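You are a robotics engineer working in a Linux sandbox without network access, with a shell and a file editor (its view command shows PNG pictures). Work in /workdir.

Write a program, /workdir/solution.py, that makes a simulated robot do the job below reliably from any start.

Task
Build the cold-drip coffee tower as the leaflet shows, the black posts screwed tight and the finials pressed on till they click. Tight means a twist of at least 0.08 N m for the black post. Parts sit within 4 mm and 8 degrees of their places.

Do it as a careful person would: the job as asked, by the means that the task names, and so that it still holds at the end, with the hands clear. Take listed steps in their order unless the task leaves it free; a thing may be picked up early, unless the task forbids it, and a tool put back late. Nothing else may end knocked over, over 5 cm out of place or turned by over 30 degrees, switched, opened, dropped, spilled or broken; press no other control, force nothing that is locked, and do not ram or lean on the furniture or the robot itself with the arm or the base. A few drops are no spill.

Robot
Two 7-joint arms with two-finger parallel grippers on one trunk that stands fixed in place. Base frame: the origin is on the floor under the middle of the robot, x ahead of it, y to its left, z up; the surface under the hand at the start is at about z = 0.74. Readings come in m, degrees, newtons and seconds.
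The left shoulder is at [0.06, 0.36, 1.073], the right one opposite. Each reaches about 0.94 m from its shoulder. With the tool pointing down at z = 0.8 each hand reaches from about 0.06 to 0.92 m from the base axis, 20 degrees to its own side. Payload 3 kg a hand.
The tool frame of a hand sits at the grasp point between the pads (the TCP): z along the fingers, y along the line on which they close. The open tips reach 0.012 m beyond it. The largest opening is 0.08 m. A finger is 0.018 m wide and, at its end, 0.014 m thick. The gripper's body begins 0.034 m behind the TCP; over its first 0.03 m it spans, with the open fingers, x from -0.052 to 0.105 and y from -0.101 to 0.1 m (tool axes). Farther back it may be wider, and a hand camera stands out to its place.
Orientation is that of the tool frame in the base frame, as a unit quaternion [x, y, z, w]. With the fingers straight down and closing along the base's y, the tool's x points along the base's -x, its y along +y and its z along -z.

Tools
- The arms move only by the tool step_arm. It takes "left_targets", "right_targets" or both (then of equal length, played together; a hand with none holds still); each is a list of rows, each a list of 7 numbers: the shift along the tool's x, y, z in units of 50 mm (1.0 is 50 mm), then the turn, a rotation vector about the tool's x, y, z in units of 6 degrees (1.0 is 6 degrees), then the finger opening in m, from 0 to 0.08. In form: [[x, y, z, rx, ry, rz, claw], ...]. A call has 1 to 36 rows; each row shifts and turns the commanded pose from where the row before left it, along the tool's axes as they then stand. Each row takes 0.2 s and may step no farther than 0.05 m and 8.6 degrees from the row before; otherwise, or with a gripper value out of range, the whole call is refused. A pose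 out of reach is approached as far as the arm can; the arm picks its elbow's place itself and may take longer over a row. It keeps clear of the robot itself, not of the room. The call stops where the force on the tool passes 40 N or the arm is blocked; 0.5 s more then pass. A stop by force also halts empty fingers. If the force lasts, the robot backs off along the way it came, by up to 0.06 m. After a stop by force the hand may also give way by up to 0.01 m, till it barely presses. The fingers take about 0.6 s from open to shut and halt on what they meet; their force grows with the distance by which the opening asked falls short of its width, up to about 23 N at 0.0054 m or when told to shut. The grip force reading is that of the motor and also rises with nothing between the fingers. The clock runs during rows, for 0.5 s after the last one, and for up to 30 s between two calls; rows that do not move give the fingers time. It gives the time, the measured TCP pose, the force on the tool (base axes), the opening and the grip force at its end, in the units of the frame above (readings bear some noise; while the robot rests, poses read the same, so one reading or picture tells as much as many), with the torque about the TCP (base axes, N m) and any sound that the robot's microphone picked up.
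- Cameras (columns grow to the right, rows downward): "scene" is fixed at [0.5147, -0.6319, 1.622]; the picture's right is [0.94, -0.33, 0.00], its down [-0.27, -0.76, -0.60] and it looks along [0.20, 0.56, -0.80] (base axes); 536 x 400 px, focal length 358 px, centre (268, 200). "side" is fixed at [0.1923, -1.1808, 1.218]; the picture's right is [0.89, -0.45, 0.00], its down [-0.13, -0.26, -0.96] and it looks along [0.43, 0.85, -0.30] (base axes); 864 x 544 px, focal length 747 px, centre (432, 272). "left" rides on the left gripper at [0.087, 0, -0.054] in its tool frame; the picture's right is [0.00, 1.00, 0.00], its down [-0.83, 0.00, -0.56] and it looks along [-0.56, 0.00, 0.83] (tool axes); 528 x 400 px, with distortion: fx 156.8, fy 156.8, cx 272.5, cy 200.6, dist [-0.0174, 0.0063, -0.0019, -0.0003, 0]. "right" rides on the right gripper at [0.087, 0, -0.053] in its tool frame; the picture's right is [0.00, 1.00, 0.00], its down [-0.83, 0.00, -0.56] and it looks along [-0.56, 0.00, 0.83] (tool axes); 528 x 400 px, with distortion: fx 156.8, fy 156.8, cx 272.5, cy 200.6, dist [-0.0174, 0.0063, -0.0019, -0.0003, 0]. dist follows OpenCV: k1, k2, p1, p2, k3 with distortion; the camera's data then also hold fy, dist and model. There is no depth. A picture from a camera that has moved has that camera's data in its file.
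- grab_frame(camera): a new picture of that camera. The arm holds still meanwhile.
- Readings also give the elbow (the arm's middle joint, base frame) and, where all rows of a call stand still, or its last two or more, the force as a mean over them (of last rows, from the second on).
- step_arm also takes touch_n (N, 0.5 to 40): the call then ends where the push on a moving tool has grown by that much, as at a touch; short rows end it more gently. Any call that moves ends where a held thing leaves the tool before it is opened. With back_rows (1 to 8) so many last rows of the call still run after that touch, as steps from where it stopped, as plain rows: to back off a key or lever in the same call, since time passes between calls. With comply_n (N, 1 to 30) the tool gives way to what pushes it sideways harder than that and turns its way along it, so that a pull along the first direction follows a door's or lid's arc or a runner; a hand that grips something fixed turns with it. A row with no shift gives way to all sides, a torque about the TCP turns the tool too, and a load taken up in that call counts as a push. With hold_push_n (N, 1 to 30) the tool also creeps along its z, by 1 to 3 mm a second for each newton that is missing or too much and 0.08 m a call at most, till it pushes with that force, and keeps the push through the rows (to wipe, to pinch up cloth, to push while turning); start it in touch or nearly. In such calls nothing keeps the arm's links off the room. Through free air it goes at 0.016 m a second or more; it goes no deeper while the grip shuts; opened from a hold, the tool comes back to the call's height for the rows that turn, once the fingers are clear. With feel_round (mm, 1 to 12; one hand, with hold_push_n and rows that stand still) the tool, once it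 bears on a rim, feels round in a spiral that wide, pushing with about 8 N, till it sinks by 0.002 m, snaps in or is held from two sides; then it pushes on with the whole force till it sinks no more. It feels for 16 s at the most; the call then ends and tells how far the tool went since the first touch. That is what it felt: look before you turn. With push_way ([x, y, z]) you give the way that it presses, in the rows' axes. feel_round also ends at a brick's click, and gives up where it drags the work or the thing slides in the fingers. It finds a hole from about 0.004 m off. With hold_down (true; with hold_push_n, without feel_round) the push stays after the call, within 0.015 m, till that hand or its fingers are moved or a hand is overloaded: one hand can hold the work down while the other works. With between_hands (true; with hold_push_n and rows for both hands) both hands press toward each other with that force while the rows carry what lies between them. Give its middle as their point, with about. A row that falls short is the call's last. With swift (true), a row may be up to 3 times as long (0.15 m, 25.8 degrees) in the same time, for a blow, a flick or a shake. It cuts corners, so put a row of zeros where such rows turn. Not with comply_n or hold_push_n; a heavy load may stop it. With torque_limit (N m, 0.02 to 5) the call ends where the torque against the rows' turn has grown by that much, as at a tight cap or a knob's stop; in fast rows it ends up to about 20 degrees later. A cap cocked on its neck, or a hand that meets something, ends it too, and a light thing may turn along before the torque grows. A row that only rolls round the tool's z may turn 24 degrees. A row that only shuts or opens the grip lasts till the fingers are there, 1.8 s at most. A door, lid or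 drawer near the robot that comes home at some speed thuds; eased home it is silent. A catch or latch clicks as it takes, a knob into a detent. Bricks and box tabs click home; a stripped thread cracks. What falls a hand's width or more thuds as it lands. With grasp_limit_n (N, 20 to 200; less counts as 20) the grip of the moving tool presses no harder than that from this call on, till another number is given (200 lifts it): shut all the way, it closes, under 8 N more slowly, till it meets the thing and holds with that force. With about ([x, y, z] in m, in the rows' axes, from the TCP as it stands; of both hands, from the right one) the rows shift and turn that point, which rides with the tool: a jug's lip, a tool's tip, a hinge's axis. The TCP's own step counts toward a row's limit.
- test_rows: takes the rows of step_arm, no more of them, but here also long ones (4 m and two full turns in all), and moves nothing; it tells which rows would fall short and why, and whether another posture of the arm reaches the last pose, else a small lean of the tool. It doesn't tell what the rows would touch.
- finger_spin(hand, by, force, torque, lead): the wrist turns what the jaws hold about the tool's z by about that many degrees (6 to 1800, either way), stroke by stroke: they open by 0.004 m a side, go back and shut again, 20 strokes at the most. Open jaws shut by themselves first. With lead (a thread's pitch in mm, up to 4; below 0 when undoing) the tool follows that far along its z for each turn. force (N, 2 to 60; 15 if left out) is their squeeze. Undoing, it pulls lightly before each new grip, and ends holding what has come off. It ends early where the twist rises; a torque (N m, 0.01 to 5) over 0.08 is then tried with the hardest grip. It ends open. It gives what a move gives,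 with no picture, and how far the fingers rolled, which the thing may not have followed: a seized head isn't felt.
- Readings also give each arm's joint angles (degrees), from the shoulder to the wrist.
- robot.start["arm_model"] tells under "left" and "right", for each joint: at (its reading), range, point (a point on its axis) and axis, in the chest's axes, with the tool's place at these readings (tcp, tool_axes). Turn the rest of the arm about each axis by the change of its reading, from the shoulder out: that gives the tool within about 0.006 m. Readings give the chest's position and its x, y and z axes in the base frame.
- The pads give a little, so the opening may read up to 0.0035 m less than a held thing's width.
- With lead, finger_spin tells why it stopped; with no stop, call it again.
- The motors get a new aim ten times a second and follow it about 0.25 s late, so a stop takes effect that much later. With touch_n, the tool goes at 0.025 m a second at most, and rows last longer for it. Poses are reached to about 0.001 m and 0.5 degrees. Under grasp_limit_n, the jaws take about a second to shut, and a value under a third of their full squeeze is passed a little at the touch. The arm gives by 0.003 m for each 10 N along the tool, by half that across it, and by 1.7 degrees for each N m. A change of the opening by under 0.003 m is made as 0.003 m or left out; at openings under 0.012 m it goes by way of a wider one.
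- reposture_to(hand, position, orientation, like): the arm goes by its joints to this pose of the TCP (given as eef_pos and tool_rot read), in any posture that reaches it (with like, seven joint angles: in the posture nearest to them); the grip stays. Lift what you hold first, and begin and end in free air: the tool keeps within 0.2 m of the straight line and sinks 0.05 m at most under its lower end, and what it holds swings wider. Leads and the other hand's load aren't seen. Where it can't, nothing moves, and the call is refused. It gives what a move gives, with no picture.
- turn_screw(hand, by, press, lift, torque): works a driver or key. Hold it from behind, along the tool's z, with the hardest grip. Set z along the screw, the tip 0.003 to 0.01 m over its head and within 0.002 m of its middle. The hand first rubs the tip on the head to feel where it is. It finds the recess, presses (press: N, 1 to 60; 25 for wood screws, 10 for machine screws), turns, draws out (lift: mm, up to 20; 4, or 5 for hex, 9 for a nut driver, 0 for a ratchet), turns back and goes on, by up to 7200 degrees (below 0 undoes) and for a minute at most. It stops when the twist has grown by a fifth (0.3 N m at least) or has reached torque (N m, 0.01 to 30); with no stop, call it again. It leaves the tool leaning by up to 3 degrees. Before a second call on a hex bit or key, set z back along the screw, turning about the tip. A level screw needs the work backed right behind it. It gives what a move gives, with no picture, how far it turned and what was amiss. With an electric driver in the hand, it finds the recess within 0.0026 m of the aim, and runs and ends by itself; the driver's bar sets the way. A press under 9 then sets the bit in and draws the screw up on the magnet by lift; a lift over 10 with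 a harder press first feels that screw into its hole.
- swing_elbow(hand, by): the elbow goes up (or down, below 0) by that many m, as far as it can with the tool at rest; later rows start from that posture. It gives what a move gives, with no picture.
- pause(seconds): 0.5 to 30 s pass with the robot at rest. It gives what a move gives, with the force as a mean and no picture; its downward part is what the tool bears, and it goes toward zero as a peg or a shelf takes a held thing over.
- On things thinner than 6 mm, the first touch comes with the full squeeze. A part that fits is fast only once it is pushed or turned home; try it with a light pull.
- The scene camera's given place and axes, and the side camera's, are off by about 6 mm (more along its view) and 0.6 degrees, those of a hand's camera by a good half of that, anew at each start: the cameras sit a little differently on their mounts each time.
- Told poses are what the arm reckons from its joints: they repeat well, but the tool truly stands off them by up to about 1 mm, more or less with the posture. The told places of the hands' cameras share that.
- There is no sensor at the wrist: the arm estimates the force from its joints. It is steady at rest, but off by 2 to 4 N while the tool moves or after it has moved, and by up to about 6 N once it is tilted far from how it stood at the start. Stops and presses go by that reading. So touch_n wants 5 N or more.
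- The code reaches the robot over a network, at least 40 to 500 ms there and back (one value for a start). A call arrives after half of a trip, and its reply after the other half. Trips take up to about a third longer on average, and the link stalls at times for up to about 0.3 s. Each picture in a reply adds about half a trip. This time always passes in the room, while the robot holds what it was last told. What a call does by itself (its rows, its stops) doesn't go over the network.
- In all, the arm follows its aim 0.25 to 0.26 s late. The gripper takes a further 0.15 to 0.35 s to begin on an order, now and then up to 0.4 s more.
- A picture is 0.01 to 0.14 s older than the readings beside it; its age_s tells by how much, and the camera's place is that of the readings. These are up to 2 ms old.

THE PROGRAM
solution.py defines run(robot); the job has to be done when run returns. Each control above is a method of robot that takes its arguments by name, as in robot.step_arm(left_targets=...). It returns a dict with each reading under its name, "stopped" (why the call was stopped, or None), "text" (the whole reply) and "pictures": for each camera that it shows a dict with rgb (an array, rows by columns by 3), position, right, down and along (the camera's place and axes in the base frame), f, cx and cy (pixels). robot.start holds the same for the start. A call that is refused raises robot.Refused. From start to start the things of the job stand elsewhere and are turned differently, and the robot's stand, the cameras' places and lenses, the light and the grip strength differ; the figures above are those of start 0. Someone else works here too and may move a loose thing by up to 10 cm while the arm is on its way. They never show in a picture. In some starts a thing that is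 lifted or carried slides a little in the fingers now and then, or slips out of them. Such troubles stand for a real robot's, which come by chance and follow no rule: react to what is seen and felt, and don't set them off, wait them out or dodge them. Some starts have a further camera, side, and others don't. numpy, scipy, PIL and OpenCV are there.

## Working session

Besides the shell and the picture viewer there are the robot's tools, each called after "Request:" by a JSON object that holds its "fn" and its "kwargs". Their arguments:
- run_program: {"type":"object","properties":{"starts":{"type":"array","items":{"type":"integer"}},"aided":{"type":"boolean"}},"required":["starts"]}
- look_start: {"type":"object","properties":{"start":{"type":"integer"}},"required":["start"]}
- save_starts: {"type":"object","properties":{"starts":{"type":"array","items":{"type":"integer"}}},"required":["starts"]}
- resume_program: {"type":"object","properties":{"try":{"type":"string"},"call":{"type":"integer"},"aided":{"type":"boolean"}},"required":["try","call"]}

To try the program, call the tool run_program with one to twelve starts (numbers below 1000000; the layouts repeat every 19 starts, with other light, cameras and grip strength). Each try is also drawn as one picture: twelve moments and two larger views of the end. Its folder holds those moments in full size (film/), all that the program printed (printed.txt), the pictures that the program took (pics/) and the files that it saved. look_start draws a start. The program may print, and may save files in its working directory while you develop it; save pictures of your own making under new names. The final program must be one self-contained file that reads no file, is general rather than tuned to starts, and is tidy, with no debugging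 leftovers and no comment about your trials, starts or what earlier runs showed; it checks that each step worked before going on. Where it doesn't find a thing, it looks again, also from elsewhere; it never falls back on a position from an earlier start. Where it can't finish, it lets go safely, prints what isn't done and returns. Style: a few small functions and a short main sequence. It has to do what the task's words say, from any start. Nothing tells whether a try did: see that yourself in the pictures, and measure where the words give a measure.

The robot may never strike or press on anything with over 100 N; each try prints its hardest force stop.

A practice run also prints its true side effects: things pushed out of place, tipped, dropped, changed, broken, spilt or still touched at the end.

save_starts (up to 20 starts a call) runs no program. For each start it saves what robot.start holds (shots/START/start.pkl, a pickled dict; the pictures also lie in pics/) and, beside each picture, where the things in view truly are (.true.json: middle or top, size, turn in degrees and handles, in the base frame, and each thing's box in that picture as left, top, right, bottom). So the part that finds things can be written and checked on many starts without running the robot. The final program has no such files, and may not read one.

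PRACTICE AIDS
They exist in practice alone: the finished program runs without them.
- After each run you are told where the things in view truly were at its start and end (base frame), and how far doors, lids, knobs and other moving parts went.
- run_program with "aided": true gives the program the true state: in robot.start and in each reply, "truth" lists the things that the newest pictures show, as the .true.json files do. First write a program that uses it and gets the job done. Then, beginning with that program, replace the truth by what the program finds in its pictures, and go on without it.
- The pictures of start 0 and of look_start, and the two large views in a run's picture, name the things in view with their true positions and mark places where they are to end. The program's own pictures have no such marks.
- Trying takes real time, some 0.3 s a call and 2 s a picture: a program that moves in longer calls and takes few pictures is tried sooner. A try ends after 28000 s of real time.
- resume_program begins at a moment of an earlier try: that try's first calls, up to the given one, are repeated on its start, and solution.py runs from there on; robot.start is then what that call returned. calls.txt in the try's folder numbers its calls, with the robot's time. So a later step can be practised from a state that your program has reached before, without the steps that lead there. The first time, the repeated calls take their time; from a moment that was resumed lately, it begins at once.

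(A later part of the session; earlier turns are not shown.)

```bash
cd /workdir && grep -v '^      ' runs/019_start178/log.txt | grep -v -E 'step_arm T|tower base|finger_spin' | cut -c1-200 | sed -n 8,100p
```

```text
#57 132s found base pic 22 sup 0.80 moved [ 1.9  2.4 -0. ] [0.  0.  3.4] err [-2.   0.2 -0. ] tilt 0 yaw -0.4
===== #57 132s plan black post cost 0.30 left take [643.3 363.1 852. ] yaw -10 pitch 0 put [735.8 -25.7 860. ] yaw -25 pitch 0
#61 146s take black post pic 23 sup 0.79 moved [-0.  -0.1  0. ] [0. 0. 0.] err [ 0.2 -0.   0. ] tilt 0
#67 161s held black post pic 24 sup 0.95 moved [-0.   0.1 -0.6] [ 0.1  0.  -0. ] err [ 0.3 -0.4 -0.7] tilt 0
#69 164s down black post f [ 0.9 -0.1  0.3] open 15.3 height 3.6
#75 266s check black post pic 25 sup 0.77 moved [ 0.2 -0.   0.1] [ 0.  0. -0.] err [ 1.2 -0.4  0.1] tilt 0
===== #75 266s plan black post cost 0.25 left take [698.1 388.  852. ] yaw -10 pitch 0 put [639.4  22.2 860. ] yaw -26 pitch 0
#78 277s take black post pic 26 sup 0.74 moved [-0.1 -0.4  0. ] [0. 0. 0.] err [-0.1  0.6  0. ] tilt 0
Trying again: the black post has slipped in the fingers.
#93 305s guess black post pic 29 sup 0.83 moved [0. 0. 0.] [0. 0. 0.] err [-0.1 -0.2 -0.5] tilt 0
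#97 323s found black post pic 31 sup 0.79 moved [ 0.1 -0.1  0.2] [ 0.1  0.  -0. ] err [-0.1 -0.3 -0.4] tilt 0
===== #97 323s plan black post cost 0.25 left take [696.9 387.7 852. ] yaw -10 pitch 0 put [639.4  22.2 860. ] yaw -26 pitch 0
#100 332s take black post pic 32 sup 0.77 moved [-0.3  0.4  0. ] [0. 0. 0.] err [-0.4  0.1  0. ] tilt 0
#106 346s held black post pic 33 sup 0.80 moved [ 0.3  0.3 -0.1] [ 0.2 -0.1 -0. ] err [ 1.  -0.9 -0.6] tilt 1
#108 349s down black post f [ 2.8  1.1 -0.9] open 15.3 height 4.0
#114 452s check black post pic 34 sup 0.89 moved [-0.2 -0.1 -0.3] [ 0.  0. -0.] err [ 0.6  0.3 -0.3] tilt 0
===== #114 452s plan black post cost 0.22 left take [752.4 412.9 852. ] yaw 90 pitch 0 put [647.7 -88.  860. ] yaw -115 pitch 0
#117 464s take black post pic 35 sup 0.77 moved [-0.5 -0.8  0. ] [0. 0. 0.] 
   #122 475s step_arm stopped in row 6 (left hand): the held thing left the tool; the commanded pose is now the measured one {}
Trying again: the black post has slipped in the fingers.
#131 487s guess black post pic 38 sup 0.93 moved [0. 0. 0.] [0. 0. 0.] lean 90
#135 507s found black post pic 40 sup 0.87 moved [ 0.4  0.3 -0.5] [-0.  0. -0.] lean 90
===== #135 507s plan black post cost inf None
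===== #135 507s aside black post cost 1.04 left take [691.1 478.  754.5] yaw -14 pitch 7 put [538.1 272.1 754.5] yaw -90 pitch 7
#139 522s take black post pic 41 sup 0.78 moved [-0.1  0.1  0. ] [0.1 0.  0. ] lean 90
   #144 531s step_arm stopped in row 8 (left hand): the held thing left the tool; the commanded pose is now the measured one {'heard': 'thud'}
Trying again: the black post has slipped in the fingers.
#154 549s guess black post pic 44 sup 0.89 moved [0. 0. 0.] [0. 0. 0.] lean 90
#158 568s found black post pic 46 sup 0.81 moved [ 0.2 -1.1 -0.3] [ 0.4  0.5 -0. ] lean 90
===== #158 568s plan black post cost inf None
===== #158 568s aside brass post cost 0.26 left take [718.3 339.5 832. ] yaw -20 pitch 0 put [538.3 279.5 820. ] yaw -10 pitch 0
#162 580s take brass post pic 47 sup 0.92 moved [0.6 0.9 0. ] [0. 0. 0.] err [0.8 0.4 0. ] tilt 0
#168 592s held brass post pic 48 sup 0.93 moved [-0.5  0.1 -0.3] [-0.1  0.3 -0. ] err [ 0.4  0.7 -0.4] tilt 0
#170 596s down brass post f [-0.1  1.2  0.1] open 15.5 height -0.3
===== #172 598s plan black post cost inf None
===== #172 598s aside black post cost 5.02 left take [685.5 444.9 754.5] yaw 1 pitch 7 put [501.5 351.6 754.5] yaw -90 pitch 7
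#174 603s take black post pic 49 sup 0.79 moved [-0.2  0.4  0. ] [-0.1 -0.  -0. ] lean 90
#180 616s held black post pic 50 sup 0.84 moved [ 0.5 -0.2 -2.1] [ 0.  -0.6 -0. ] lean 90
#182 620s down black post f [ 0.5 -0.1  1.2] open 15.0 height 0.5
===== #184 622s plan black post cost inf None
===== #184 622s aside black post cost 1.68 left take [502.  351.7 756.6] yaw 90 pitch 42 put [458.  278.6 830. ] yaw 60 pitch 48
#186 633s take black post pic 51 sup 0.60 moved [-0.9 -1.2  0. ] [ 0.5  0.  -0. ] lean 90
#192 647s held black post pic 52 sup 0.87 moved [-3.9 -6.8 -0.1] [-0.4  2.9 -0. ] 
#194 648s held black post pic 53 sup 0.89 moved [ 0.1 -0.5  0.7] [-0.2  0.3 -0. ] 
#196 651s down black post f [0.8 2.1 2. ] open 15.0 height 9.2
Trying again: the black post has to be looked at anew.
#208 674s guess black post pic 56 sup 0.80 moved [0. 0. 0.] [0. 0. 0.] lean 90
#216 707s found black post pic 58 sup 0.63 moved [-1.   0.4 -4.4] [ 0.6 -2.1 -0.1] lean 88
===== #216 707s plan black post cost inf None
===== #216 707s aside black post cost 2.30 left take [432.7 352.  752.6] yaw 91 pitch 42 put [452.5 302.5 800.2] yaw -89 pitch 46
#218 718s take black post pic 59 sup 0.72 moved [ 1.  -0.1  0. ] [-0.8 -0.   0. ] lean 88
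Trying again: the black post has not come between the fingers.
#230 737s guess black post pic 62 sup 0.86 moved [0. 0. 0.] [0. 0. 0.] lean 90
#239 772s found black post pic 64 sup 0.59 moved [-1.5  0.4 -7.8] [ 1.2 -3.5 -0.1] lean 87
===== #239 772s plan black post cost inf None
===== #239 772s aside black post cost 1.57 left take [432.3 382.1 749.6] yaw 91 pitch 35 put [450.9 293.1 830.2] yaw 61 pitch 52
#241 782s take black post pic 65 sup 0.64 moved [1.5 0.1 0. ] [-1.1 -0.   0.1] lean 87
Trying again: the black post has not come between the fingers.
#253 800s guess black post pic 68 sup 0.88 moved [0. 0. 0.] [0. 0. 0.] lean 90
#260 833s found black post pic 70 sup 0.62 moved [-1.2 -0.3 -5.1] [ 0.9 -2.8 -0.1] lean 87
===== #260 833s plan black post cost inf None
===== #260 833s aside black post cost 5.23 left take [432.7 351.9 751.4] yaw 91 pitch 42 put [452.5 301.6 800.3] yaw -89 pitch 45
#262 843s take black post pic 71 sup 0.71 moved [ 1.2 -0.   0. ] [-1.2 -0.   0.1] lean 87
Trying again: the black post has not come between the fingers.
#274 862s guess black post pic 74 sup 0.85 moved [0. 0. 0.] [0. 0. 0.] lean 90
#281 896s found black post pic 76 sup 0.59 moved [-1.5  0.3 -7.5] [ 1.1 -3.3 -0.1] lean 87
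===== #281 896s plan black post cost inf None
===== #281 896s aside black post cost 4.57 left take [432.3 381.9 750.2] yaw 91 pitch 35 put [450.9 292.8 830.2] yaw 61 pitch 52
#283 906s take black post pic 77 sup 0.69 moved [1.2 0.3 0. ] [-0.9 -0.   0. ] lean 87
   #285 910s step_arm stopped in row 6 (left hand): the force on the tool passed its limit at 40 N (the readings are from after the stop); the commanded pose is now the mea {}
Trying again: the black post has not come between the fingers.
#295 925s guess black post pic 80 sup 0.86 moved [0. 0. 0.] [0. 0. 0.] lean 90
#303 961s found black post pic 82 sup 0.62 moved [-1.3  0.2 -7.4] [ 1.1 -3.3 -0.1] lean 87
===== #303 961s plan black post cost inf None
===== #303 961s aside black post cost 7.57 left take [432.3 381.9 750.1] yaw 91 pitch 35 put [450.8 292.8 830.2] yaw 61 pitch 52
#305 972s take black post pic 83 sup 0.66 moved [1.1 0.5 0. ] [-0.9 -0.   0. ] lean 87
Trying again: the black post has not come between the fingers.
#318 992s guess black post pic 86 sup 0.87 moved [0. 0. 0.] [0. 0. 0.] lean 90
#325 1028s found black post pic 88 sup 0.60 moved [-1.7  0.2 -7.1] [ 1.1 -3.1 -0.1] lean 87
===== #325 1028s plan black post cost inf None
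===== #325 1028s aside black post cost 8.19 left take [432.5 352.  749.9] yaw 91 pitch 42 put [452.4 301.2 800.3] yaw -89 pitch 45
#327 1038s take black post pic 89 sup 0.69 moved [ 1.9 -0.3  0. ] [-1.6 -0.   0.1] lean 87
Trying again: the black post has not come between the fingers.
#339 1057s guess black post pic 92 sup 0.86 moved [0. 0. 0.] [0. 0. 0.] lean 90
#346 1092s found black post pic 94 sup 0.63 moved [ 0.3  0.6 -1.5] [-0.  -0.3 -0. ] lean 90
===== #346 1092s plan black post cost inf None
===== #346 1092s aside black post cost 2.65 left take [432.4 382.5 755.3] yaw 92 pitch 14 put [493.3 322.5 755.3] yaw 90 pitch 14
#348 1101s take black post pic 95 sup 0.74 moved [-0.7  0.1  0. ] [ 0.1 -0.  -0. ] lean 90
#354 1112s held black post pic 96 sup 0.83 moved [-0.2 -0.5 -0.7] [-0.  -0.6  0. ] lean 90
#356 1116s down black post f [-0.2  1.8  0.3] open 15.1 height 1.2
===== #358 1118s plan black post cost inf None
===== #358 1118s aside black post cost 1.53 left take [493.4 322.3 757.6] yaw 90 pitch 42 put [450.5 288.3 830. ] yaw 70 pitch 48
#360 1124s take black post pic 97 sup 0.54 moved [-0.5 -1.8  0. ] [0.1 0.  0. ] lean 90
```

```bash
cd /workdir && wc -l src/*.py && cat build.sh && cat src/a_head.py src/b_shapes.py
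```

```text
   106 src/a_head.py
   232 src/b_shapes.py
   193 src/c_vision.py
   208 src/d_search.py
   160 src/e_hand.py
   225 src/f_plan.py
   747 src/g_job.py
    37 src/xexp1.py
    45 src/xexp2.py
    18 src/xexp3.py
    28 src/xexp4.py
    70 src/zdev.py
  2069 total
cd /workdir; cat src/[a-z]_*.py > sol.py; cat sol.py src/zdev.py > solution.py; python -m pyflakes sol.py 2>/dev/null | grep -v "'note'"; python -c "import solution"
"""Builds the cold-drip coffee tower with two arms and their hand cameras.

Parts are found by their outlines and colours, and measured by fitting their known shapes to the
edges in close pictures. Each part is looked at before it is gripped, in the hand, and in its place.
Lengths are in metres and angles in degrees, except for the shapes, which are drawn in millimetres.
"""
import contextlib
import copy
import itertools
import math
from collections import namedtuple
from dataclasses import dataclass
from functools import cached_property, reduce

import cv2
import numpy as np
from scipy import ndimage, signal
from scipy.spatial.transform import Rotation

MM = 0.001
UP = np.array([0.0, 0.0, 1.0])
TABLE = 0.74


# ---------------------------------------------------------------- geometry

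def turn(vector):
    """The rotation matrix of a rotation vector given in degrees."""
    return Rotation.from_rotvec(np.radians(vector)).as_matrix()


def turn_of(matrix):
    return np.degrees(Rotation.from_matrix(matrix).as_rotvec())


def unit(vector):
    return vector / np.linalg.norm(vector)


def heading(angle):
    return np.array([math.cos(math.radians(angle)), math.sin(math.radians(angle)), 0.0])


def bearing(vector):
    return math.degrees(math.atan2(vector[1], vector[0]))


def wrap(angle, period=360.0):
    return (angle + period / 2) % period - period / 2


def gap(a, b):
    """The horizontal distance of two points."""
    return math.hypot(a[0] - b[0], a[1] - b[1])


def at_height(point, z):
    return np.array([point[0], point[1], z])


class Pose:
    """A place p and a rotation R; a @ b is b, given in a's axes, as seen from outside."""

    def __init__(self, p, R=None):
        self.p = np.array(p, float)
        self.R = np.eye(3) if R is None else np.array(R, float)

    def __matmul__(self, other):
        return Pose(self.p + self.R @ other.p, self.R @ other.R)

    def inverse(self):
        return Pose(-self.R.T @ self.p, self.R.T)

    def apply(self, points):
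        return np.asarray(points) @ self.R.T + self.p

    def shifted(self, by):
        return Pose(self.p + by, self.R)

    def nudged(self, change):
        """Shifted by change[:3] and turned by change[3:], both in its own axes."""
        return self @ Pose(change[:3], turn(change[3:]))

    @property
    def yaw(self):
        return wrap(bearing(self.R[:, 1]) - 90)

    @property
    def lean(self):
        return math.degrees(math.acos(np.clip(self.R[2, 2], -1, 1)))


def upright(p, yaw=0.0):
    return Pose(p, turn(UP * yaw))


def leaning(p, yaw, lean):
    """A pose whose z axis leans along yaw."""
    return Pose(p, turn(UP * yaw) @ turn([0, lean, 0]))


def grid(reach, step):
    """Level shifts within a square, the shortest first."""
    span = np.arange(-round(reach / step), round(reach / step) + 1) * step
    shifts = np.array([(x, y, 0.0) for x in span for y in span])
    return shifts[np.argsort(np.linalg.norm(shifts, axis=1), kind='stable')]


# ---------------------------------------------------------------- shapes
# A shape yields the points of its outline and their tangents as seen from an eye, in its own axes:
# the origin is in the middle of its underside, and z points up.

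POST_CIRCLE = 0.064
CORNERS = (0, 120, 240)
Outline = namedtuple('Outline', 'points tangents dark_line')


def joined(outlines):
    return Outline(*(np.concatenate(column) for column in zip(*outlines)))


def circle(radius, z, dark_line=False):
    angle = np.linspace(0, 2 * np.pi, int(np.clip(radius * 2600, 20, 120)), endpoint=False)
    c, s = np.cos(angle), np.sin(angle)
    return Outline(np.c_[radius * c, radius * s, 0 * c + z], np.c_[-s, c, 0 * c],
                   np.full(len(c), dark_line))


def line(start, end, dark_line):
    points = np.linspace(start, end, round(math.dist(start, end) / 12)) * MM
    return Outline(points, np.gradient(points, axis=0) / (12 * MM), np.full(len(points), dark_line))


def chosen(outline, keep):
    return Outline(*(column[keep] for column in outline))


class Turned:
    """A solid of revolution: its profile (radius, height) from the bottom up, and its visible rings."""

    def __init__(self, profile, rings=(), glass=False):
        self.profile = np.array(profile, float) * MM
        self.rings = np.array(rings, float).reshape(-1, 2) * MM
        self.glass = glass
        self.radius, self.height = self.profile.max(0)

    def outline(self, eye):
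        rings = [circle(r, z, self.glass) for r, z in self.rings]
        if self.glass:
            return joined(rings)
        whole = joined(rings + self.silhouette(eye))
        return chosen(whole, ~self.hides(whole.points, eye))

    def silhouette(self, eye):
        corners = np.vstack([[0, self.profile[0, 1]], self.profile, [0, self.height]])
        sides = np.diff(corners, axis=0)
        normals = sides[:, ::-1] * [1, -1] / np.linalg.norm(sides, axis=1, keepdims=True)
        pieces = []
        for (r, z), below, above in zip(self.profile, normals, normals[1:]):
            if below[0] * above[1] > below[1] * above[0]:
                rim = circle(r, z)
                sight = np.c_[rim.points[:, :2] @ eye[:2] / r - r, eye[2] - rim.points[:, 2]]
                pieces.append(chosen(rim, (sight @ below) * (sight @ above) < 0))
        for start, side, (out, up) in zip(corners, sides, normals):
            count = int(np.linalg.norm(side) / 0.002)
            cosine = (start[0] - up * (eye[2] - start[1]) / out) / math.hypot(*eye[:2]) if out > 0.1 else 9
            if count and abs(cosine) < 1:
                run = start + np.outer((np.arange(count) + 0.5) / count, side)
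                for sign in (-1, 1):
                    way = heading(bearing(eye) + sign * math.degrees(math.acos(cosine)))
                    pieces.append(Outline(np.outer(run[:, 0], way) + np.outer(run[:, 1], UP),
                                          np.tile(side[0] * way + side[1] * UP, (count, 1)),
                                          np.zeros(count, bool)))
        return pieces

    def hides(self, points, eye):
        """Which of the points the solid covers."""
        hidden = np.zeros(len(points), bool)
        ray = eye - points
        nearest = -np.sum(points[:, :2] * ray[:, :2], 1) / (np.sum(ray[:, :2] ** 2, 1) + 1e-12)
        rise = np.where(np.abs(ray[:, 2]) < 1e-9, 1e-9, ray[:, 2])
        for (r0, z0), (r1, z1) in zip(self.profile, self.profile[1:]):
            if z1 - z0 > MM:
                ends = (np.array([[z0 + 0.0003], [z1 - 0.0003]]) - points[:, 2]) / rise
                first, last = np.maximum(ends.min(0), 0), np.minimum(ends.max(0), 1)
                spot = points + np.clip(nearest, first, last)[:, None] * ray
                hidden |= (first < last) & (np.hypot(spot[:, 0], spot[:, 1]) < min(r0, r1) - 0.0003)
        return hidden

    def hulls(self):
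        """Point sets whose convex hulls cover the solid."""
        rims = [circle(r, z).points for r, z in self.profile]
        return [np.vstack(pair) for pair in zip(rims, rims[1:])]


class Shelf:
    """A ring with three arms, each with a hole at its end."""
    glass = False
    radius, height, hub, bore, arm, eyelet = 0.0768, 0.010, 0.040, 0.0248, 0.0126, 0.005

    def __init__(self):
        ring = circle(self.hub, 0)
        angles = np.degrees(np.arctan2(ring.points[:, 1], ring.points[:, 0]))
        edges = [chosen(ring, np.abs(wrap(angles, 120)) > 33)]
        end = circle(self.arm, 0)
        arm = [chosen(end, end.points[:, 0] > 0)]
        for sign in (-1, 1):
            run = np.arange(-0.016, 0, 0.002)
            arm.append(Outline(np.c_[run, 0 * run + sign * self.arm, 0 * run],
                               np.tile([-sign, 0.0, 0.0], (len(run), 1)), np.zeros(len(run), bool)))
        holes = [circle(self.bore, self.height)]
        for corner in CORNERS:
            place = upright(POST_CIRCLE * heading(corner), corner)
            edges.append(moved(joined(arm), place))
            holes.append(moved(circle(self.eyelet, self.height), place))
        self.edge, self.holes = joined(edges), joined(holes)

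    def outline(self, eye):
        outward = np.cross(self.edge.tangents, UP)
        far = np.sum(outward * (eye - self.edge.points), 1) < 0
        points = self.edge.points + np.outer(far, UP) * self.height
        return joined([self.edge._replace(points=points), self.holes])

    def hides(self, points, eye):
        share = (self.height / 2 - points[:, 2]) / (eye[2] - points[:, 2])
        spot = points + share[:, None] * (eye - points)
        radius = np.hypot(spot[:, 0], spot[:, 1])
        aside = radius * np.abs(np.sin(np.radians(wrap(np.degrees(np.arctan2(spot[:, 1], spot[:, 0])), 120))))
        solid = (radius < self.hub + 0.004) | (aside < self.arm + 0.003) & (radius < self.radius + 0.003)
        return (share > 0) & solid

    def hulls(self):
        feet = [circle(self.hub, 0).points]
        for corner in CORNERS:
            end = circle(self.arm, 0).points
            feet.append(np.vstack([end, end + POST_CIRCLE * heading(corner)]))
        return [np.vstack([foot, foot + UP * self.height]) for foot in feet]


class Leaflet:
    """The edges, ruled lines and round picture of the sheet that leans back behind the parts."""
    height, depth, width = 0.257, 0.148, 0.42

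    def outline(self, _):
        rules = [line((5, y, 0), (187, y, 0), False) for y in (-210, 210)]
        rules += [line((x, y, 0), (187, y, 0), True) for x, y in ((100, -120), (12, -39), (100, 41), (12, 121))]
        rules += [line((x, -200, 0), (x, 200, 0), x > 5) for x in (5, 100, 187)]
        return moved(joined(rules + [moved(circle(0.034, 0), Pose([0.05, -0.119, 0]))]), leaning([0, 0, 0], 0, -60))


class Group:
    """Shapes at fixed poses to each other, and others that only cover them."""
    glass = False

    def __init__(self, members, covers=()):
        self.members, self.covers = members, list(covers)
        self.height = max(pose.p[2] + shape.height for shape, pose in members)

    def outline(self, eye):
        outlines = [moved(shape.outline(pose.inverse().apply(eye)), pose) for shape, pose in self.members]
        whole = joined(outlines)
        owner = np.repeat(np.arange(len(outlines)), [len(outline.points) for outline in outlines])
        seen = np.ones(len(owner), bool)
        for number, (shape, pose) in enumerate(self.members + self.covers):
            if not shape.glass:
                back = pose.inverse()
                seen &= (owner == number) | ~shape.hides(back.apply(whole.points), back.apply(eye))
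        return chosen(whole, seen)


def moved(outline, pose):
    return Outline(pose.apply(outline.points), outline.tangents @ pose.R.T, outline.dark_line)


def on_corners(shape, z):
    return [(shape, Pose(POST_CIRCLE * heading(corner) + UP * z)) for corner in CORNERS]


DISC = Turned([(83.7, 0), (83.7, 17), (80.7, 20)])
STUD = Turned([(2.7, 0), (2.7, 11), (1.8, 12)])
STUDS = Group(on_corners(STUD, DISC.height))
SHAPES = {
    'base': Group([(DISC, Pose([0, 0, 0]))] + STUDS.members),
    'shelf': Shelf(),
    'black post': Turned([(7.9, 0), (7.9, 104), (4.1, 104), (4.1, 126.7), (2.8, 128)]),
    'brass post': Turned([(7.9, 0), (7.9, 86), (4, 86), (4, 104.8), (2.8, 106)]),
    'finial': Turned([(9.7, 0), (9.7, 15.3), (4.6, 20.5)], rings=[(4.9, 0)]),
    'filter': Turned([(20, 0), (20, 6), (2.4, 6), (2.4, 37.5), (6, 37.5), (6, 47.5), (4.5, 49)]),
    'sprinkler': Turned([(24, 0), (24, 5), (28.6, 5), (28.6, 15)], rings=[(23.8, 15)]),
    'lid': Turned([(21, 0), (21, 5), (28, 5), (28, 15), (27, 16)], rings=[(4.5, 15)]),
    'needle': Turned([(1, 0), (3.8, 12), (3.8, 107), (9, 107), (9, 121), (7, 123)]),
    'carafe': Turned([(38, 0), (38, 54), (24, 70), (24, 88)], rings=[(22.8, 88.7), (37.2, 53.7)], glass=True),
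    'cup': Turned([(24.2, 0), (24.2, 14), (29, 14), (29, 60)], rings=[(27.8, 60.6)], glass=True),
    'flask': Turned([(24.2, 0), (24.2, 14), (36, 14), (36, 71), (26, 80), (26, 96)],
                    rings=[(24.8, 96.7), (35, 71.2)], glass=True),
}
FALLEN = dict(SHAPES, **{kind: Turned(shape.profile / MM, shape.profile[[0, -1]] / MM)
                         for kind, shape in SHAPES.items() if shape.glass})
LYING = {'black post': 90, 'brass post': 90, 'finial': 90, 'carafe': 90, 'cup': 90, 'flask': 90,
         'sprinkler': 90, 'lid': 90, 'filter': 108, 'needle': 86}
# What can stand upside down, and from what lean it goes on onto its side or its foot.
UPENDED = {'cup': 115, 'finial': 110, 'sprinkler': 97, 'lid': 97}
THREEFOLD = ('base', 'shelf')


def standing(pose):
    return pose.lean < 35


def upended(pose):
    return pose.lean > 150


def shape_of(kind, pose):
    """Standing glass shows by its rims, and fallen glass by its walls."""
    return (SHAPES if standing(pose) else FALLEN)[kind]


def middle(kind, pose):
    return pose.apply(UP * SHAPES[kind].height / 2)


def top_end(kind, pose):
    return pose.apply(UP * SHAPES[kind].height)


def hulls_of(kind, pose):
    return [pose.apply(hull) for hull in (DISC if kind == 'base' else SHAPES[kind]).hulls()]


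def underside(kind, pose):
    return np.vstack(hulls_of(kind, pose))[:, 2].min()


def resting(kind, place, yaw, lean):
    """The pose in which a part touches the level of this place, with its middle over it."""
    pose = leaning([0, 0, 0], yaw, lean)
    return pose.shifted(place - at_height(middle(kind, pose), underside(kind, pose)))
```

```bash
cd /workdir && cat src/c_vision.py
```

```text
# ---------------------------------------------------------------- pictures and fitting

Fit = namedtuple('Fit', 'pose support camera')
FAINTLY, CLEARLY, SURELY = 0.35, 0.42, 0.49


def sample(image, uv):
    flat = uv.reshape(-1, uv.shape[-2], 2).astype(np.float32)
    values = cv2.remap(image, flat, None, cv2.INTER_LINEAR, borderMode=cv2.BORDER_REPLICATE)
    return values.reshape(uv.shape[:-1] + image.shape[2:])


def told_camera(picture):
    return Pose(picture['position'], np.array([picture['right'], picture['down'], picture['along']]).T)


def finger_hulls(opening):
    """Point sets, in the tool's axes, that enclose the fingers."""
    hulls = []
    for side in (-1, 1):
        for levels in (((0.0125, 0.0095, 0, 0.014), (-0.010, 0.0100, 0, 0.016)),
                       ((-0.010, 0.0100, 0, 0.016), (-0.045, 0.0125, 0, 0.028))):
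            hulls.append(np.array([(x, side * (opening / 2 + y), z) for z, half, *span in levels
                                   for x in (-half, half) for y in span]))
    return hulls


class View:
    """A hand camera's picture, balanced so that the table is grey, with the gripper masked out."""

    def __init__(self, picture, camera, tool, opening):
        self.picture, self.camera, self.tool = picture, camera, tool
        rgb = picture['rgb'].astype(np.float32)
        self.free = np.zeros(rgb.shape[:2], np.uint8)
        self.free[2:int(0.8 * len(rgb)), 2:-2] = 1
        self.cover([tool.apply(hull) for hull in finger_hulls(opening)])
        pixels = rgb[::3, ::3][self.free[::3, ::3] > 0]
        light = pixels.mean(1)
        plain = pixels[(light > np.percentile(light, 50)) & (np.ptp(pixels, axis=1) < 0.25 * light)]
        self.white = np.median(plain if len(plain) > 200 else pixels, 0).clip(20)

    @property
    def rgb(self):
        return self.picture['rgb'].astype(np.float32) / self.white

    @cached_property
    def tones(self):
        """Brightness and two colour differences, in proportion to the light."""
        red, green, blue = cv2.split(self.rgb ** 2)
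        return cv2.merge([(red + green + blue) / 3, 1.3 * (red - blue), 1.3 * (green - blue)])

    @cached_property
    def grain(self):
        """The direction of the edges at each pixel, as a vector at twice the angle."""
        smooth = cv2.GaussianBlur(self.tones, (0, 0), 0.7)
        slope = cv2.Sobel(smooth, -1, 1, 0, scale=1 / 8) + 1j * cv2.Sobel(smooth, -1, 0, 1, scale=1 / 8)
        level = np.sqrt(cv2.GaussianBlur(self.tones[..., 0], (0, 0), 2.5) + 0.003)
        doubled = np.sum(slope ** 2, 2) / (np.sum(np.abs(slope) ** 2, 2) + (0.05 * level * (level + 0.12)) ** 2)
        return cv2.GaussianBlur(cv2.merge([doubled.real, doubled.imag]), (0, 0), 0.6) * self.free[..., None]

    def cover(self, hulls):
        """Masks what lies behind the convex hulls of these point sets."""
        for hull in hulls:
            corners = cv2.convexHull(np.round(self.project(hull).clip(-5000, 5000)).astype(np.int32))
            cv2.fillConvexPoly(self.free, corners, 0)
            cv2.polylines(self.free, [corners], True, 0, 3)

    def project(self, points, camera=None):
        camera, lens = camera or self.camera, self.picture
        local = (points - camera.p) @ camera.R
        depth = np.maximum(local[..., 2], 1e-3)
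        x, y = (local[..., 0] / depth).clip(-4, 4), (local[..., 1] / depth).clip(-4, 4)
        k1, k2, p1, p2, k3 = lens.get('dist', np.zeros(5))
        r = np.minimum(x * x + y * y, 5)
        gain = 1 + r * (k1 + r * (k2 + r * k3))
        u = x * gain + 2 * p1 * x * y + p2 * (r + 2 * x * x)
        v = y * gain + 2 * p2 * x * y + p1 * (r + 2 * y * y)
        return np.stack([u * lens['f'] + lens['cx'], v * lens.get('fy', lens['f']) + lens['cy']], -1)

    def sees(self, uv):
        u = np.clip(uv[..., 0] + 0.5, 0, self.free.shape[1] - 1).astype(int)
        v = np.clip(uv[..., 1] + 0.5, 0, self.free.shape[0] - 1).astype(int)
        return self.free[v, u] > 0

    def edges(self, uv, normals, dark_line, reach):
        """For each point, the offset along its normal of the best edge within reach, and its strength."""
        steps = np.arange(-reach - 2.5, reach + 2.6, 0.5)
        across = uv[:, None] + steps[:, None] * normals[:, None]
        along = (normals[:, ::-1] * [1, -1])[:, None]
        tones = sum(sample(self.tones, across + shift * along) for shift in (-1, 0, 1)) / 3
        slope = np.linalg.norm(ndimage.gaussian_filter1d(tones, 1.4, axis=1, order=1), axis=2) * 2
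        trough = ndimage.gaussian_filter1d(tones[..., 0], 2.2, axis=1, order=2) * 8
        level = np.sqrt(ndimage.gaussian_filter1d(tones[..., 0], 5, axis=1) + 0.003)
        level *= 2 * (level + 0.12)
        strength = np.where(dark_line[:, None], trough, slope)
        left, middle, right = strength[:, :-2], strength[:, 1:-1], strength[:, 2:]
        peaks = (middle >= left) & (middle > right) & (np.abs(steps[1:-1]) <= reach)
        contrast = np.where(peaks & self.sees(across[:, 1:-1]), middle / level[:, 1:-1], 0).clip(0)
        best = np.argmax(np.sqrt(contrast) * np.exp(-0.7 * (steps[1:-1] / reach) ** 2), 1)
        pick = np.arange(len(uv)), best
        bend = np.minimum(left[pick] - 2 * middle[pick] + right[pick], -1e-9)
        return steps[1:-1][best] + np.clip(0.25 * (left[pick] - right[pick]) / bend, -0.5, 0.5), contrast[pick]


Trace = namedtuple('Trace', 'points uv normals dark_line say')


def trace(shape, pose, view, camera):
    """The outline's points that the camera sees. say weighs them so that all directions count alike."""
    outline = shape.outline(pose.inverse().apply(camera.p))
    uv = view.project(pose.apply(outline.points), camera)
    seen = view.sees(uv)
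    outline, uv = chosen(outline, seen), uv[seen]
    normals = (view.project(pose.apply(outline.points + 1e-4 * outline.tangents), camera) - uv)[:, ::-1] * [1, -1]
    normals /= np.linalg.norm(normals, axis=1, keepdims=True) + 1e-12
    say = np.sum(normals @ np.linalg.inv(normals.T @ normals + np.eye(2)) * normals, 1)
    return Trace(outline.points, uv, normals, outline.dark_line, say * len(uv) / (say.sum() + 1e-9))


def fit(shape, pose, views, play, reaches=(3, 2, 2), pivot=None, camera_play=np.zeros(6)):
    """Moves a shape onto its edges in the views.

    play tells how far the pose may be off, along and about the level axes of a pivot (0 locks an axis),
    and camera_play the same for the camera's mount. support is the share of the outline that was found.
    """
    pivot = pivot or upright(pose.apply(UP * shape.height / 2), pose.yaw)
    on_pivot, scale = pivot.inverse() @ pose, np.r_[play, camera_play]
    loose = np.flatnonzero(scale)
    state, support = np.zeros(len(loose)), 0.0

    def placed(values):
        change = np.zeros(12)
        change[loose] = values * scale[loose]
        return pivot.nudged(change[:6]) @ on_pivot, Pose([0, 0, 0]).nudged(change[6:])

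    def misses(values, traces):
        now, mount = placed(values)
        return np.concatenate([np.sum((view.project(now.apply(t.points), view.camera @ mount) - t.uv) * t.normals, 1)
                               for view, t in traces])

    for reach in reaches:
        now, mount = placed(state)
        traces = [(view, t) for view in views if len((t := trace(shape, now, view, view.camera @ mount)).uv) > 9]
        if not traces:
            return Fit(now, 0.0, mount)
        offset, contrast = np.hstack([view.edges(t.uv, t.normals, t.dark_line, reach) for view, t in traces])
        weight = np.clip((contrast - 0.02) / 0.06, 0, 1)
        slope = np.array([misses(state + 1e-3 * axis, traces) / 1e-3 for axis in np.eye(len(loose))])
        slope, step = slope.reshape(len(loose), len(offset)).T, np.zeros(len(loose))
        for tolerance in np.geomspace(reach, 0.2 * reach, 6):
            trust = weight / (1 + ((slope @ step - offset) / tolerance) ** 2) ** 2
            step = np.linalg.solve(slope.T * trust @ slope + np.eye(len(loose)), slope.T * trust @ offset - state)
        state = state + step
        support = np.average(weight * np.exp(-0.5 * ((slope @ step - offset) / 0.7) ** 2),
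                             weights=np.concatenate([t.say for _, t in traces]))
    now, mount = placed(state)
    return Fit(now, float(support), mount)


def scan(shape, pose, views, shifts):
    """For each shift of the pose, how well the outline runs along edges in the views."""
    total, count = np.zeros(len(shifts)), 1
    for view in views:
        whole = trace(shape, pose, view, view.camera)
        points, _, normals, _, say = (column[::1 + len(column) // 120] for column in whole)
        if len(points):
            grain = sample(view.grain, view.project(pose.apply(points) + shifts[:, None]))
            doubled = say * (normals @ [1, 1j]) ** 2
            total += grain[..., 0] @ doubled.real + grain[..., 1] @ doubled.imag
            count += say.sum()
    return total / count


def best_fit(results):
    return max(results, key=lambda result: result.support)


def likelier(expected, other):
    """The fit at the expected place, unless the other one is clearly better."""
    return other if other.support > max(CLEARLY, expected.support + 0.15) else expected


def locate(shape, poses, shifts, views, play, pivot=None):
    """The best of a few fits that begin at the likeliest of these poses and shifts."""
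    scores = np.array([scan(shape, pose, views, shifts) for pose in poses])
    results = []
    for _ in range(3):
        which, where = np.unravel_index(np.argmax(scores), scores.shape)
        results.append(fit(shape, poses[which].shifted(shifts[where]), views, play, pivot=pivot))
        scores[which, np.linalg.norm(shifts - shifts[where], axis=1) < 0.003] = -1
    return best_fit(results)
```

```bash
cd /workdir && cat src/d_search.py
```

```text
# ---------------------------------------------------------------- searching

CELL = 0.002
RACK = 0.012
LEVELS = TABLE + np.array([0, RACK, DISC.height])
COUNTS = {'base': 1, 'shelf': 2, 'brass post': 3, 'black post': 3, 'needle': 1, 'lid': 1, 'finial': 3,
          'flask': 1, 'carafe': 1, 'cup': 1, 'sprinkler': 1, 'filter': 1}
CORES = {'base': 0.084, 'shelf': 0.04, 'black post': 0.012, 'brass post': 0.012, 'needle': 0.02, 'lid': 0.028,
         'finial': 0.01, 'flask': 0.034, 'carafe': 0.036, 'cup': 0.027, 'sprinkler': 0.027, 'filter': 0.019}
RACKED = ('black post', 'brass post', 'needle')

# What gives a part away: (feature, height over the table, inner radius, outer radius, weight).
SIGNS = {
    'base': [('wood', 16, 0, 78, 0.8), ('rim', 16, 81, 86, 0.4)],
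    'shelf': [('wood', 10, 28, 37, 0.9), ('wood', 10, 0, 14, -0.8), ('rim', 10, 23, 27, 0.3)],
    'black post': [('black', z, 0, 4, 0.35) for z in (50, 88, 115)] + [('black', 88, 20, 24, -0.6)],
    'brass post': [('brass', z, 0, 4, 0.35) for z in (30, 60, 88)],
    'needle': [('brass', 127, 0, 6, 0.9), ('brass', 88, 0, 6, -0.3), ('wood', 10, 10, 16, 0.4)],
    'lid': [('wood', 16, 8, 24, 0.8), ('wood', 16, 38, 42, -1.0), ('rim', 16, 26, 30, 0.4)],
    'finial': [('brass', 10, 0, 6, 1.1), ('brass', 10, 20, 26, -1.0), ('wood', 10, 18, 26, -0.6)],
    'flask': [('rim', 97, 23, 27, 0.8), ('rim', 72, 33, 37, 0.6)],
    'carafe': [('rim', 88, 21, 25, 0.8), ('rim', 54, 35, 39, 0.6)],
    'cup': [('rim', 60, 26, 30, 1.0), ('rim', 10, 20, 25, 0.4)],
    'sprinkler': [('rim', 16, 22, 30, 1.4), ('wood', 16, 0, 24, -1.0)],
    'filter': [('rim', 5, 18, 22, 0.9), ('rim', 46, 4, 8, 0.7), ('wood', 5, 0, 18, -1.0)],
}
FALLEN_SIGNS = {
    'black post': [('black', 10, 0, 5, 0.6), ('black', 10, 0, 50, 3.0)],
    'brass post': [('brass', 10, 0, 5, 0.6), ('brass', 10, 0, 40, 3.0)],
    'needle': [('brass', 9, 0, 6, 1.0)],
    'finial': [('brass', 10, 0, 6, 1.0)],
}


def ramp(value, low, high):
    return np.clip((value - low) / (high - low), 0, 1)


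def likeness(rgb, feature):
    """How much the pixels look like wood, brass, black plastic, bare table or, with its direction, a rim."""
    red, green, blue = cv2.split(rgb)
    if feature == 'rim':
        light = np.log(cv2.GaussianBlur((red + green + blue) / 3, (0, 0), 0.7) + 0.1)
        slope = cv2.Sobel(light, -1, 0, 1, scale=1 / 8) + 1j * cv2.Sobel(light, -1, 1, 0, scale=1 / 8)
        return slope ** 2 / (np.abs(slope) ** 2 + 0.02 ** 2)
    if feature == 'black':
        return ramp(red, 0.3, 0.17)
    warmth, gold = (red - green) / (red + 0.05), (green - blue) / (red + 0.05)
    if feature == 'table':
        return ramp(red, 0.5, 0.7) * ramp(np.abs(warmth), 0.12, 0.07)
    brass = ramp(gold, 0.2, 0.34) * ramp(warmth, -0.02, 0.04)
    return brass if feature == 'brass' else ramp(warmth, 0.07, 0.14) * (1 - brass)


class Map:
    """What the views show on level planes over a rectangle of the table."""

    def __init__(self, views, low, high):
        self.views, self.layers = views, {}
        self.grid = np.stack(np.meshgrid(np.arange(low[0], high[0], CELL), np.arange(low[1], high[1], CELL),
                                         [0.0], indexing='ij'), -1)[:, :, 0].astype(np.float32)

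    def layer(self, feature, height):
        """The mean of a feature over the views, of which the nearest count most."""
        if (feature, height) not in self.layers:
            points, weights, total = self.grid[::4, ::4] + UP * (TABLE + height * MM), 1e-3, 0
            for view in self.views:
                nearness = (0.3 / np.linalg.norm(points - view.camera.p, axis=2)) ** 6
                fine = cv2.resize(np.dstack([view.project(points), nearness]).astype(np.float32), None, fx=4, fy=4)
                fine = np.roll(fine, (-1, -1), (0, 1))[:self.grid.shape[0], :self.grid.shape[1]]
                weight = view.sees(fine[..., :2]) * fine[..., 2]
                weights, total = weights + weight, total + weight * likeness(sample(view.rgb, fine[..., :2]), feature)
            self.layers[feature, height] = total / weights
        return self.layers[feature, height]

    def score(self, signs):
        total = 0
        for feature, height, inner, outer, weight in signs:
            span = np.arange(-math.ceil(outer * MM / CELL), math.ceil(outer * MM / CELL) + 1) * CELL / MM
            offsets = span[:, None] + 1j * span
            ring = (np.abs(offsets) >= inner) & (np.abs(offsets) <= outer)
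            kernel = ring * (np.exp(-2j * np.angle(offsets)) if feature == 'rim' else 1) / ring.sum()
            total = total + weight * signal.fftconvolve(self.layer(feature, height), kernel, 'same').real
        return total

    def lying_score(self, kind):
        """How well each place shows a lying part, by its colour or else by its outline."""
        if kind in FALLEN_SIGNS:
            return self.score(FALLEN_SIGNS[kind])
        spots, centre = self.grid[::2, ::2], self.grid.mean((0, 1))
        scores = [scan(FALLEN[kind], resting(kind, at_height(centre, TABLE), yaw, LYING[kind]), self.views,
                       spots.reshape(-1, 3) - centre) for yaw in range(0, 360, 10)]
        return cv2.resize(np.max(scores, 0).reshape(spots.shape[:2]), self.grid.shape[1::-1])

    def peaks(self, score, allowed, count, apart=0.01):
        """The places with the best scores, and these scores."""
        score = np.where(allowed, score, 0)
        tops = np.argwhere((score == ndimage.maximum_filter(score, 2 * round(apart / CELL) + 1)) & (score > 0.15))
        tops = sorted(map(tuple, tops), key=lambda top: -score[top])[:count]
        return [(self.grid[top].astype(float), float(score[top])) for top in tops]

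    def table_edges(self):
        """The table's front edge and its right and left ends."""
        labels, _ = ndimage.label(ndimage.binary_opening(self.layer('table', 0) > 0.4, iterations=4))
        top = labels == np.argmax(np.bincount(labels[labels > 0]))
        rows, columns = np.flatnonzero(top.sum(1) * CELL > 0.3), np.flatnonzero(top.sum(0) * CELL > 0.12)
        return self.grid[rows[0], 0, 0], self.grid[0, columns[0], 1], self.grid[0, columns[-1], 1]


def nearest_views(views, point, count):
    seeing = [view for view in views if view.sees(view.project(point))]
    return sorted(seeing, key=lambda view: np.linalg.norm(view.camera.p - point))[:count]


def measure(kind, place, views, reach=0.006):
    """Fits a part that stands near this place."""
    views = nearest_views(views, place, 4)
    yaws = {'base': range(0, 120, 5), 'shelf': range(0, 120, 6)}.get(kind, [0])
    play = [0.003, 0.003, 0, 0, 0, 3 * (kind in THREEFOLD)]
    if kind == 'base':
        place, reach = locate(DISC, [Pose(place)], grid(0.012, 0.002), views, play[:5] + [0]).pose.p, 0
        yaws = [max(yaws, key=lambda yaw: fit(STUDS, upright(place, yaw), views, np.zeros(6), [2]).support)]
    return locate(SHAPES[kind], [upright(place, yaw) for yaw in yaws], grid(reach, 0.002), views, play)


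def unclaimed(chart, kind, others, edges):
    """Where on the map a part could be, given the other parts (kind, pose) and the table's edges."""
    x, y = chart.grid[..., 0], chart.grid[..., 1]
    allowed = (x > edges[0] - 0.03) & (x < edges[0] + 0.52) & (y > edges[1] + 0.01)
    for other, pose in others:
        allowed &= np.hypot(x - pose.p[0], y - pose.p[1]) > CORES[other] + CORES[kind]
    return allowed


def search(chart, kind, count, others, edges):
    """The poses of up to count standing parts of a kind, the best first."""
    candidates, found = [], []
    for place, score in chart.peaks(chart.score(SIGNS[kind]), unclaimed(chart, kind, others, edges), count + 3):
        result = measure(kind, at_height(place, TABLE + RACK * (kind in RACKED)), chart.views, 0.01)
        if result.support > FAINTLY and score > 0.45:
            candidates.append((score + 2 * result.support, result.pose))
    for _, pose in sorted(candidates, key=lambda candidate: -candidate[0]):
        if all(gap(pose.p, other.p) > 2 * CORES[kind] for other in found):
            found.append(pose)
    return found[:count]


def search_leaflet(views, near):
    """The leaflet's pose, if it is to be seen."""
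    result = locate(Leaflet(), [upright(near, yaw) for yaw in range(-18, 19, 3)], grid(0.2, 0.004),
                    nearest_views(views, near + UP * 0.05, 5), [0.003, 0.003, 0, 0, 0, 2])
    note('leaflet', '', result.support, result.pose.p * 1e3, result.pose.yaw)
    return result.pose if result.support > FAINTLY else None


def wrong_side_up(kind, pose):
    """The two discs look much the same from both sides, but the wrong side fits only at a wrong height."""
    flat = kind in ('sprinkler', 'lid') and not 8 < pose.lean < 172
    return flat and np.abs(LEVELS + SHAPES[kind].height / 2 - middle(kind, pose)[2]).min() > 0.0023


def any_pose(kind, place, views, reach, guess=None):
    """The best fit of a part near this place: standing, lying, leaning or upside down, on the table or on
    something low. With a guess at its pose, the search is finer."""
    place, sway = at_height(place, TABLE), 0.5 if SHAPES[kind].height > 0.05 else 3
    flat = grid(reach, max(0.0015, reach / 10))
    raised = np.vstack([flat + UP * z for z in LEVELS - TABLE])

    def best(poses, shifts, tilts):
        result = locate(shape_of(kind, poses[0]), poses, shifts, views, [0.002, 0.002, 0.002, *tilts, 3])
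        return result._replace(support=result.support * 0.7) if wrong_side_up(kind, result.pose) else result
    results = [best([upright(place, yaw) for yaw in (range(0, 120, 6) if kind == 'shelf' else [0])], raised, (sway, sway))]
    if kind in LYING:
        slants = (-12, -6, 0, 6, 12) if guess and kind in RACKED else (0,)
        results.append(best([resting(kind, place, yaw, LYING[kind] + slant) for yaw in range(0, 360, 8)
                             for slant in slants], raised, (0, 4)))
    if kind in UPENDED:
        results.append(best([resting(kind, place, 0, 180)], raised, (sway, sway)))
    leaners = [best([guess], grid(0.003, 0.0015), (2, 2))] if guess else []
    if kind not in RACKED + THREEFOLD:
        leaners.append(best([resting(kind, place, yaw, lean) for yaw in range(0, 360, 20) for lean in (10, 18, 26)],
                            flat, (3, 3)))
    return reduce(likelier, leaners, best_fit(results))


def settled(kind, pose):
    """The pose, made to rest squarely on the table, a holder or the base where it nearly does."""
    if pose.lean < 5:
        pose = upright(pose.p, pose.yaw)
    drop = min(LEVELS - underside(kind, pose), key=abs)
    return pose.shifted(UP * drop * (abs(drop) < 0.003))


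def search_fallen(chart, kind, others, edges, views):
    """Yields fits for a part that may have come to rest in any way, the best first."""
    allowed = unclaimed(chart, 'finial', [other for other in others if other[0] == kind != 'shelf'], edges)
    allowed &= np.abs(chart.grid[..., 0] - edges[0] - 0.24) < 0.23
    scores = [chart.score(SIGNS[kind])] + ([chart.lying_score(kind)] if kind in LYING else [])
    places = [place for score in scores for place, _ in chart.peaks(score, allowed, 6, 0.02)]
    reach = 0.06 if kind == 'needle' else 0.03 if kind in RACKED else 0.015
    results = [any_pose(kind, place, nearest_views(views, place, 3), reach) for place in places]
    claimed = [middle(*other) for other in others]
    for result in sorted(results, key=lambda result: -result.support):
        if result.support > FAINTLY and np.linalg.norm(claimed - middle(kind, result.pose), axis=1).min() > 0.014:
            claimed.append(middle(kind, result.pose))
            yield result
```

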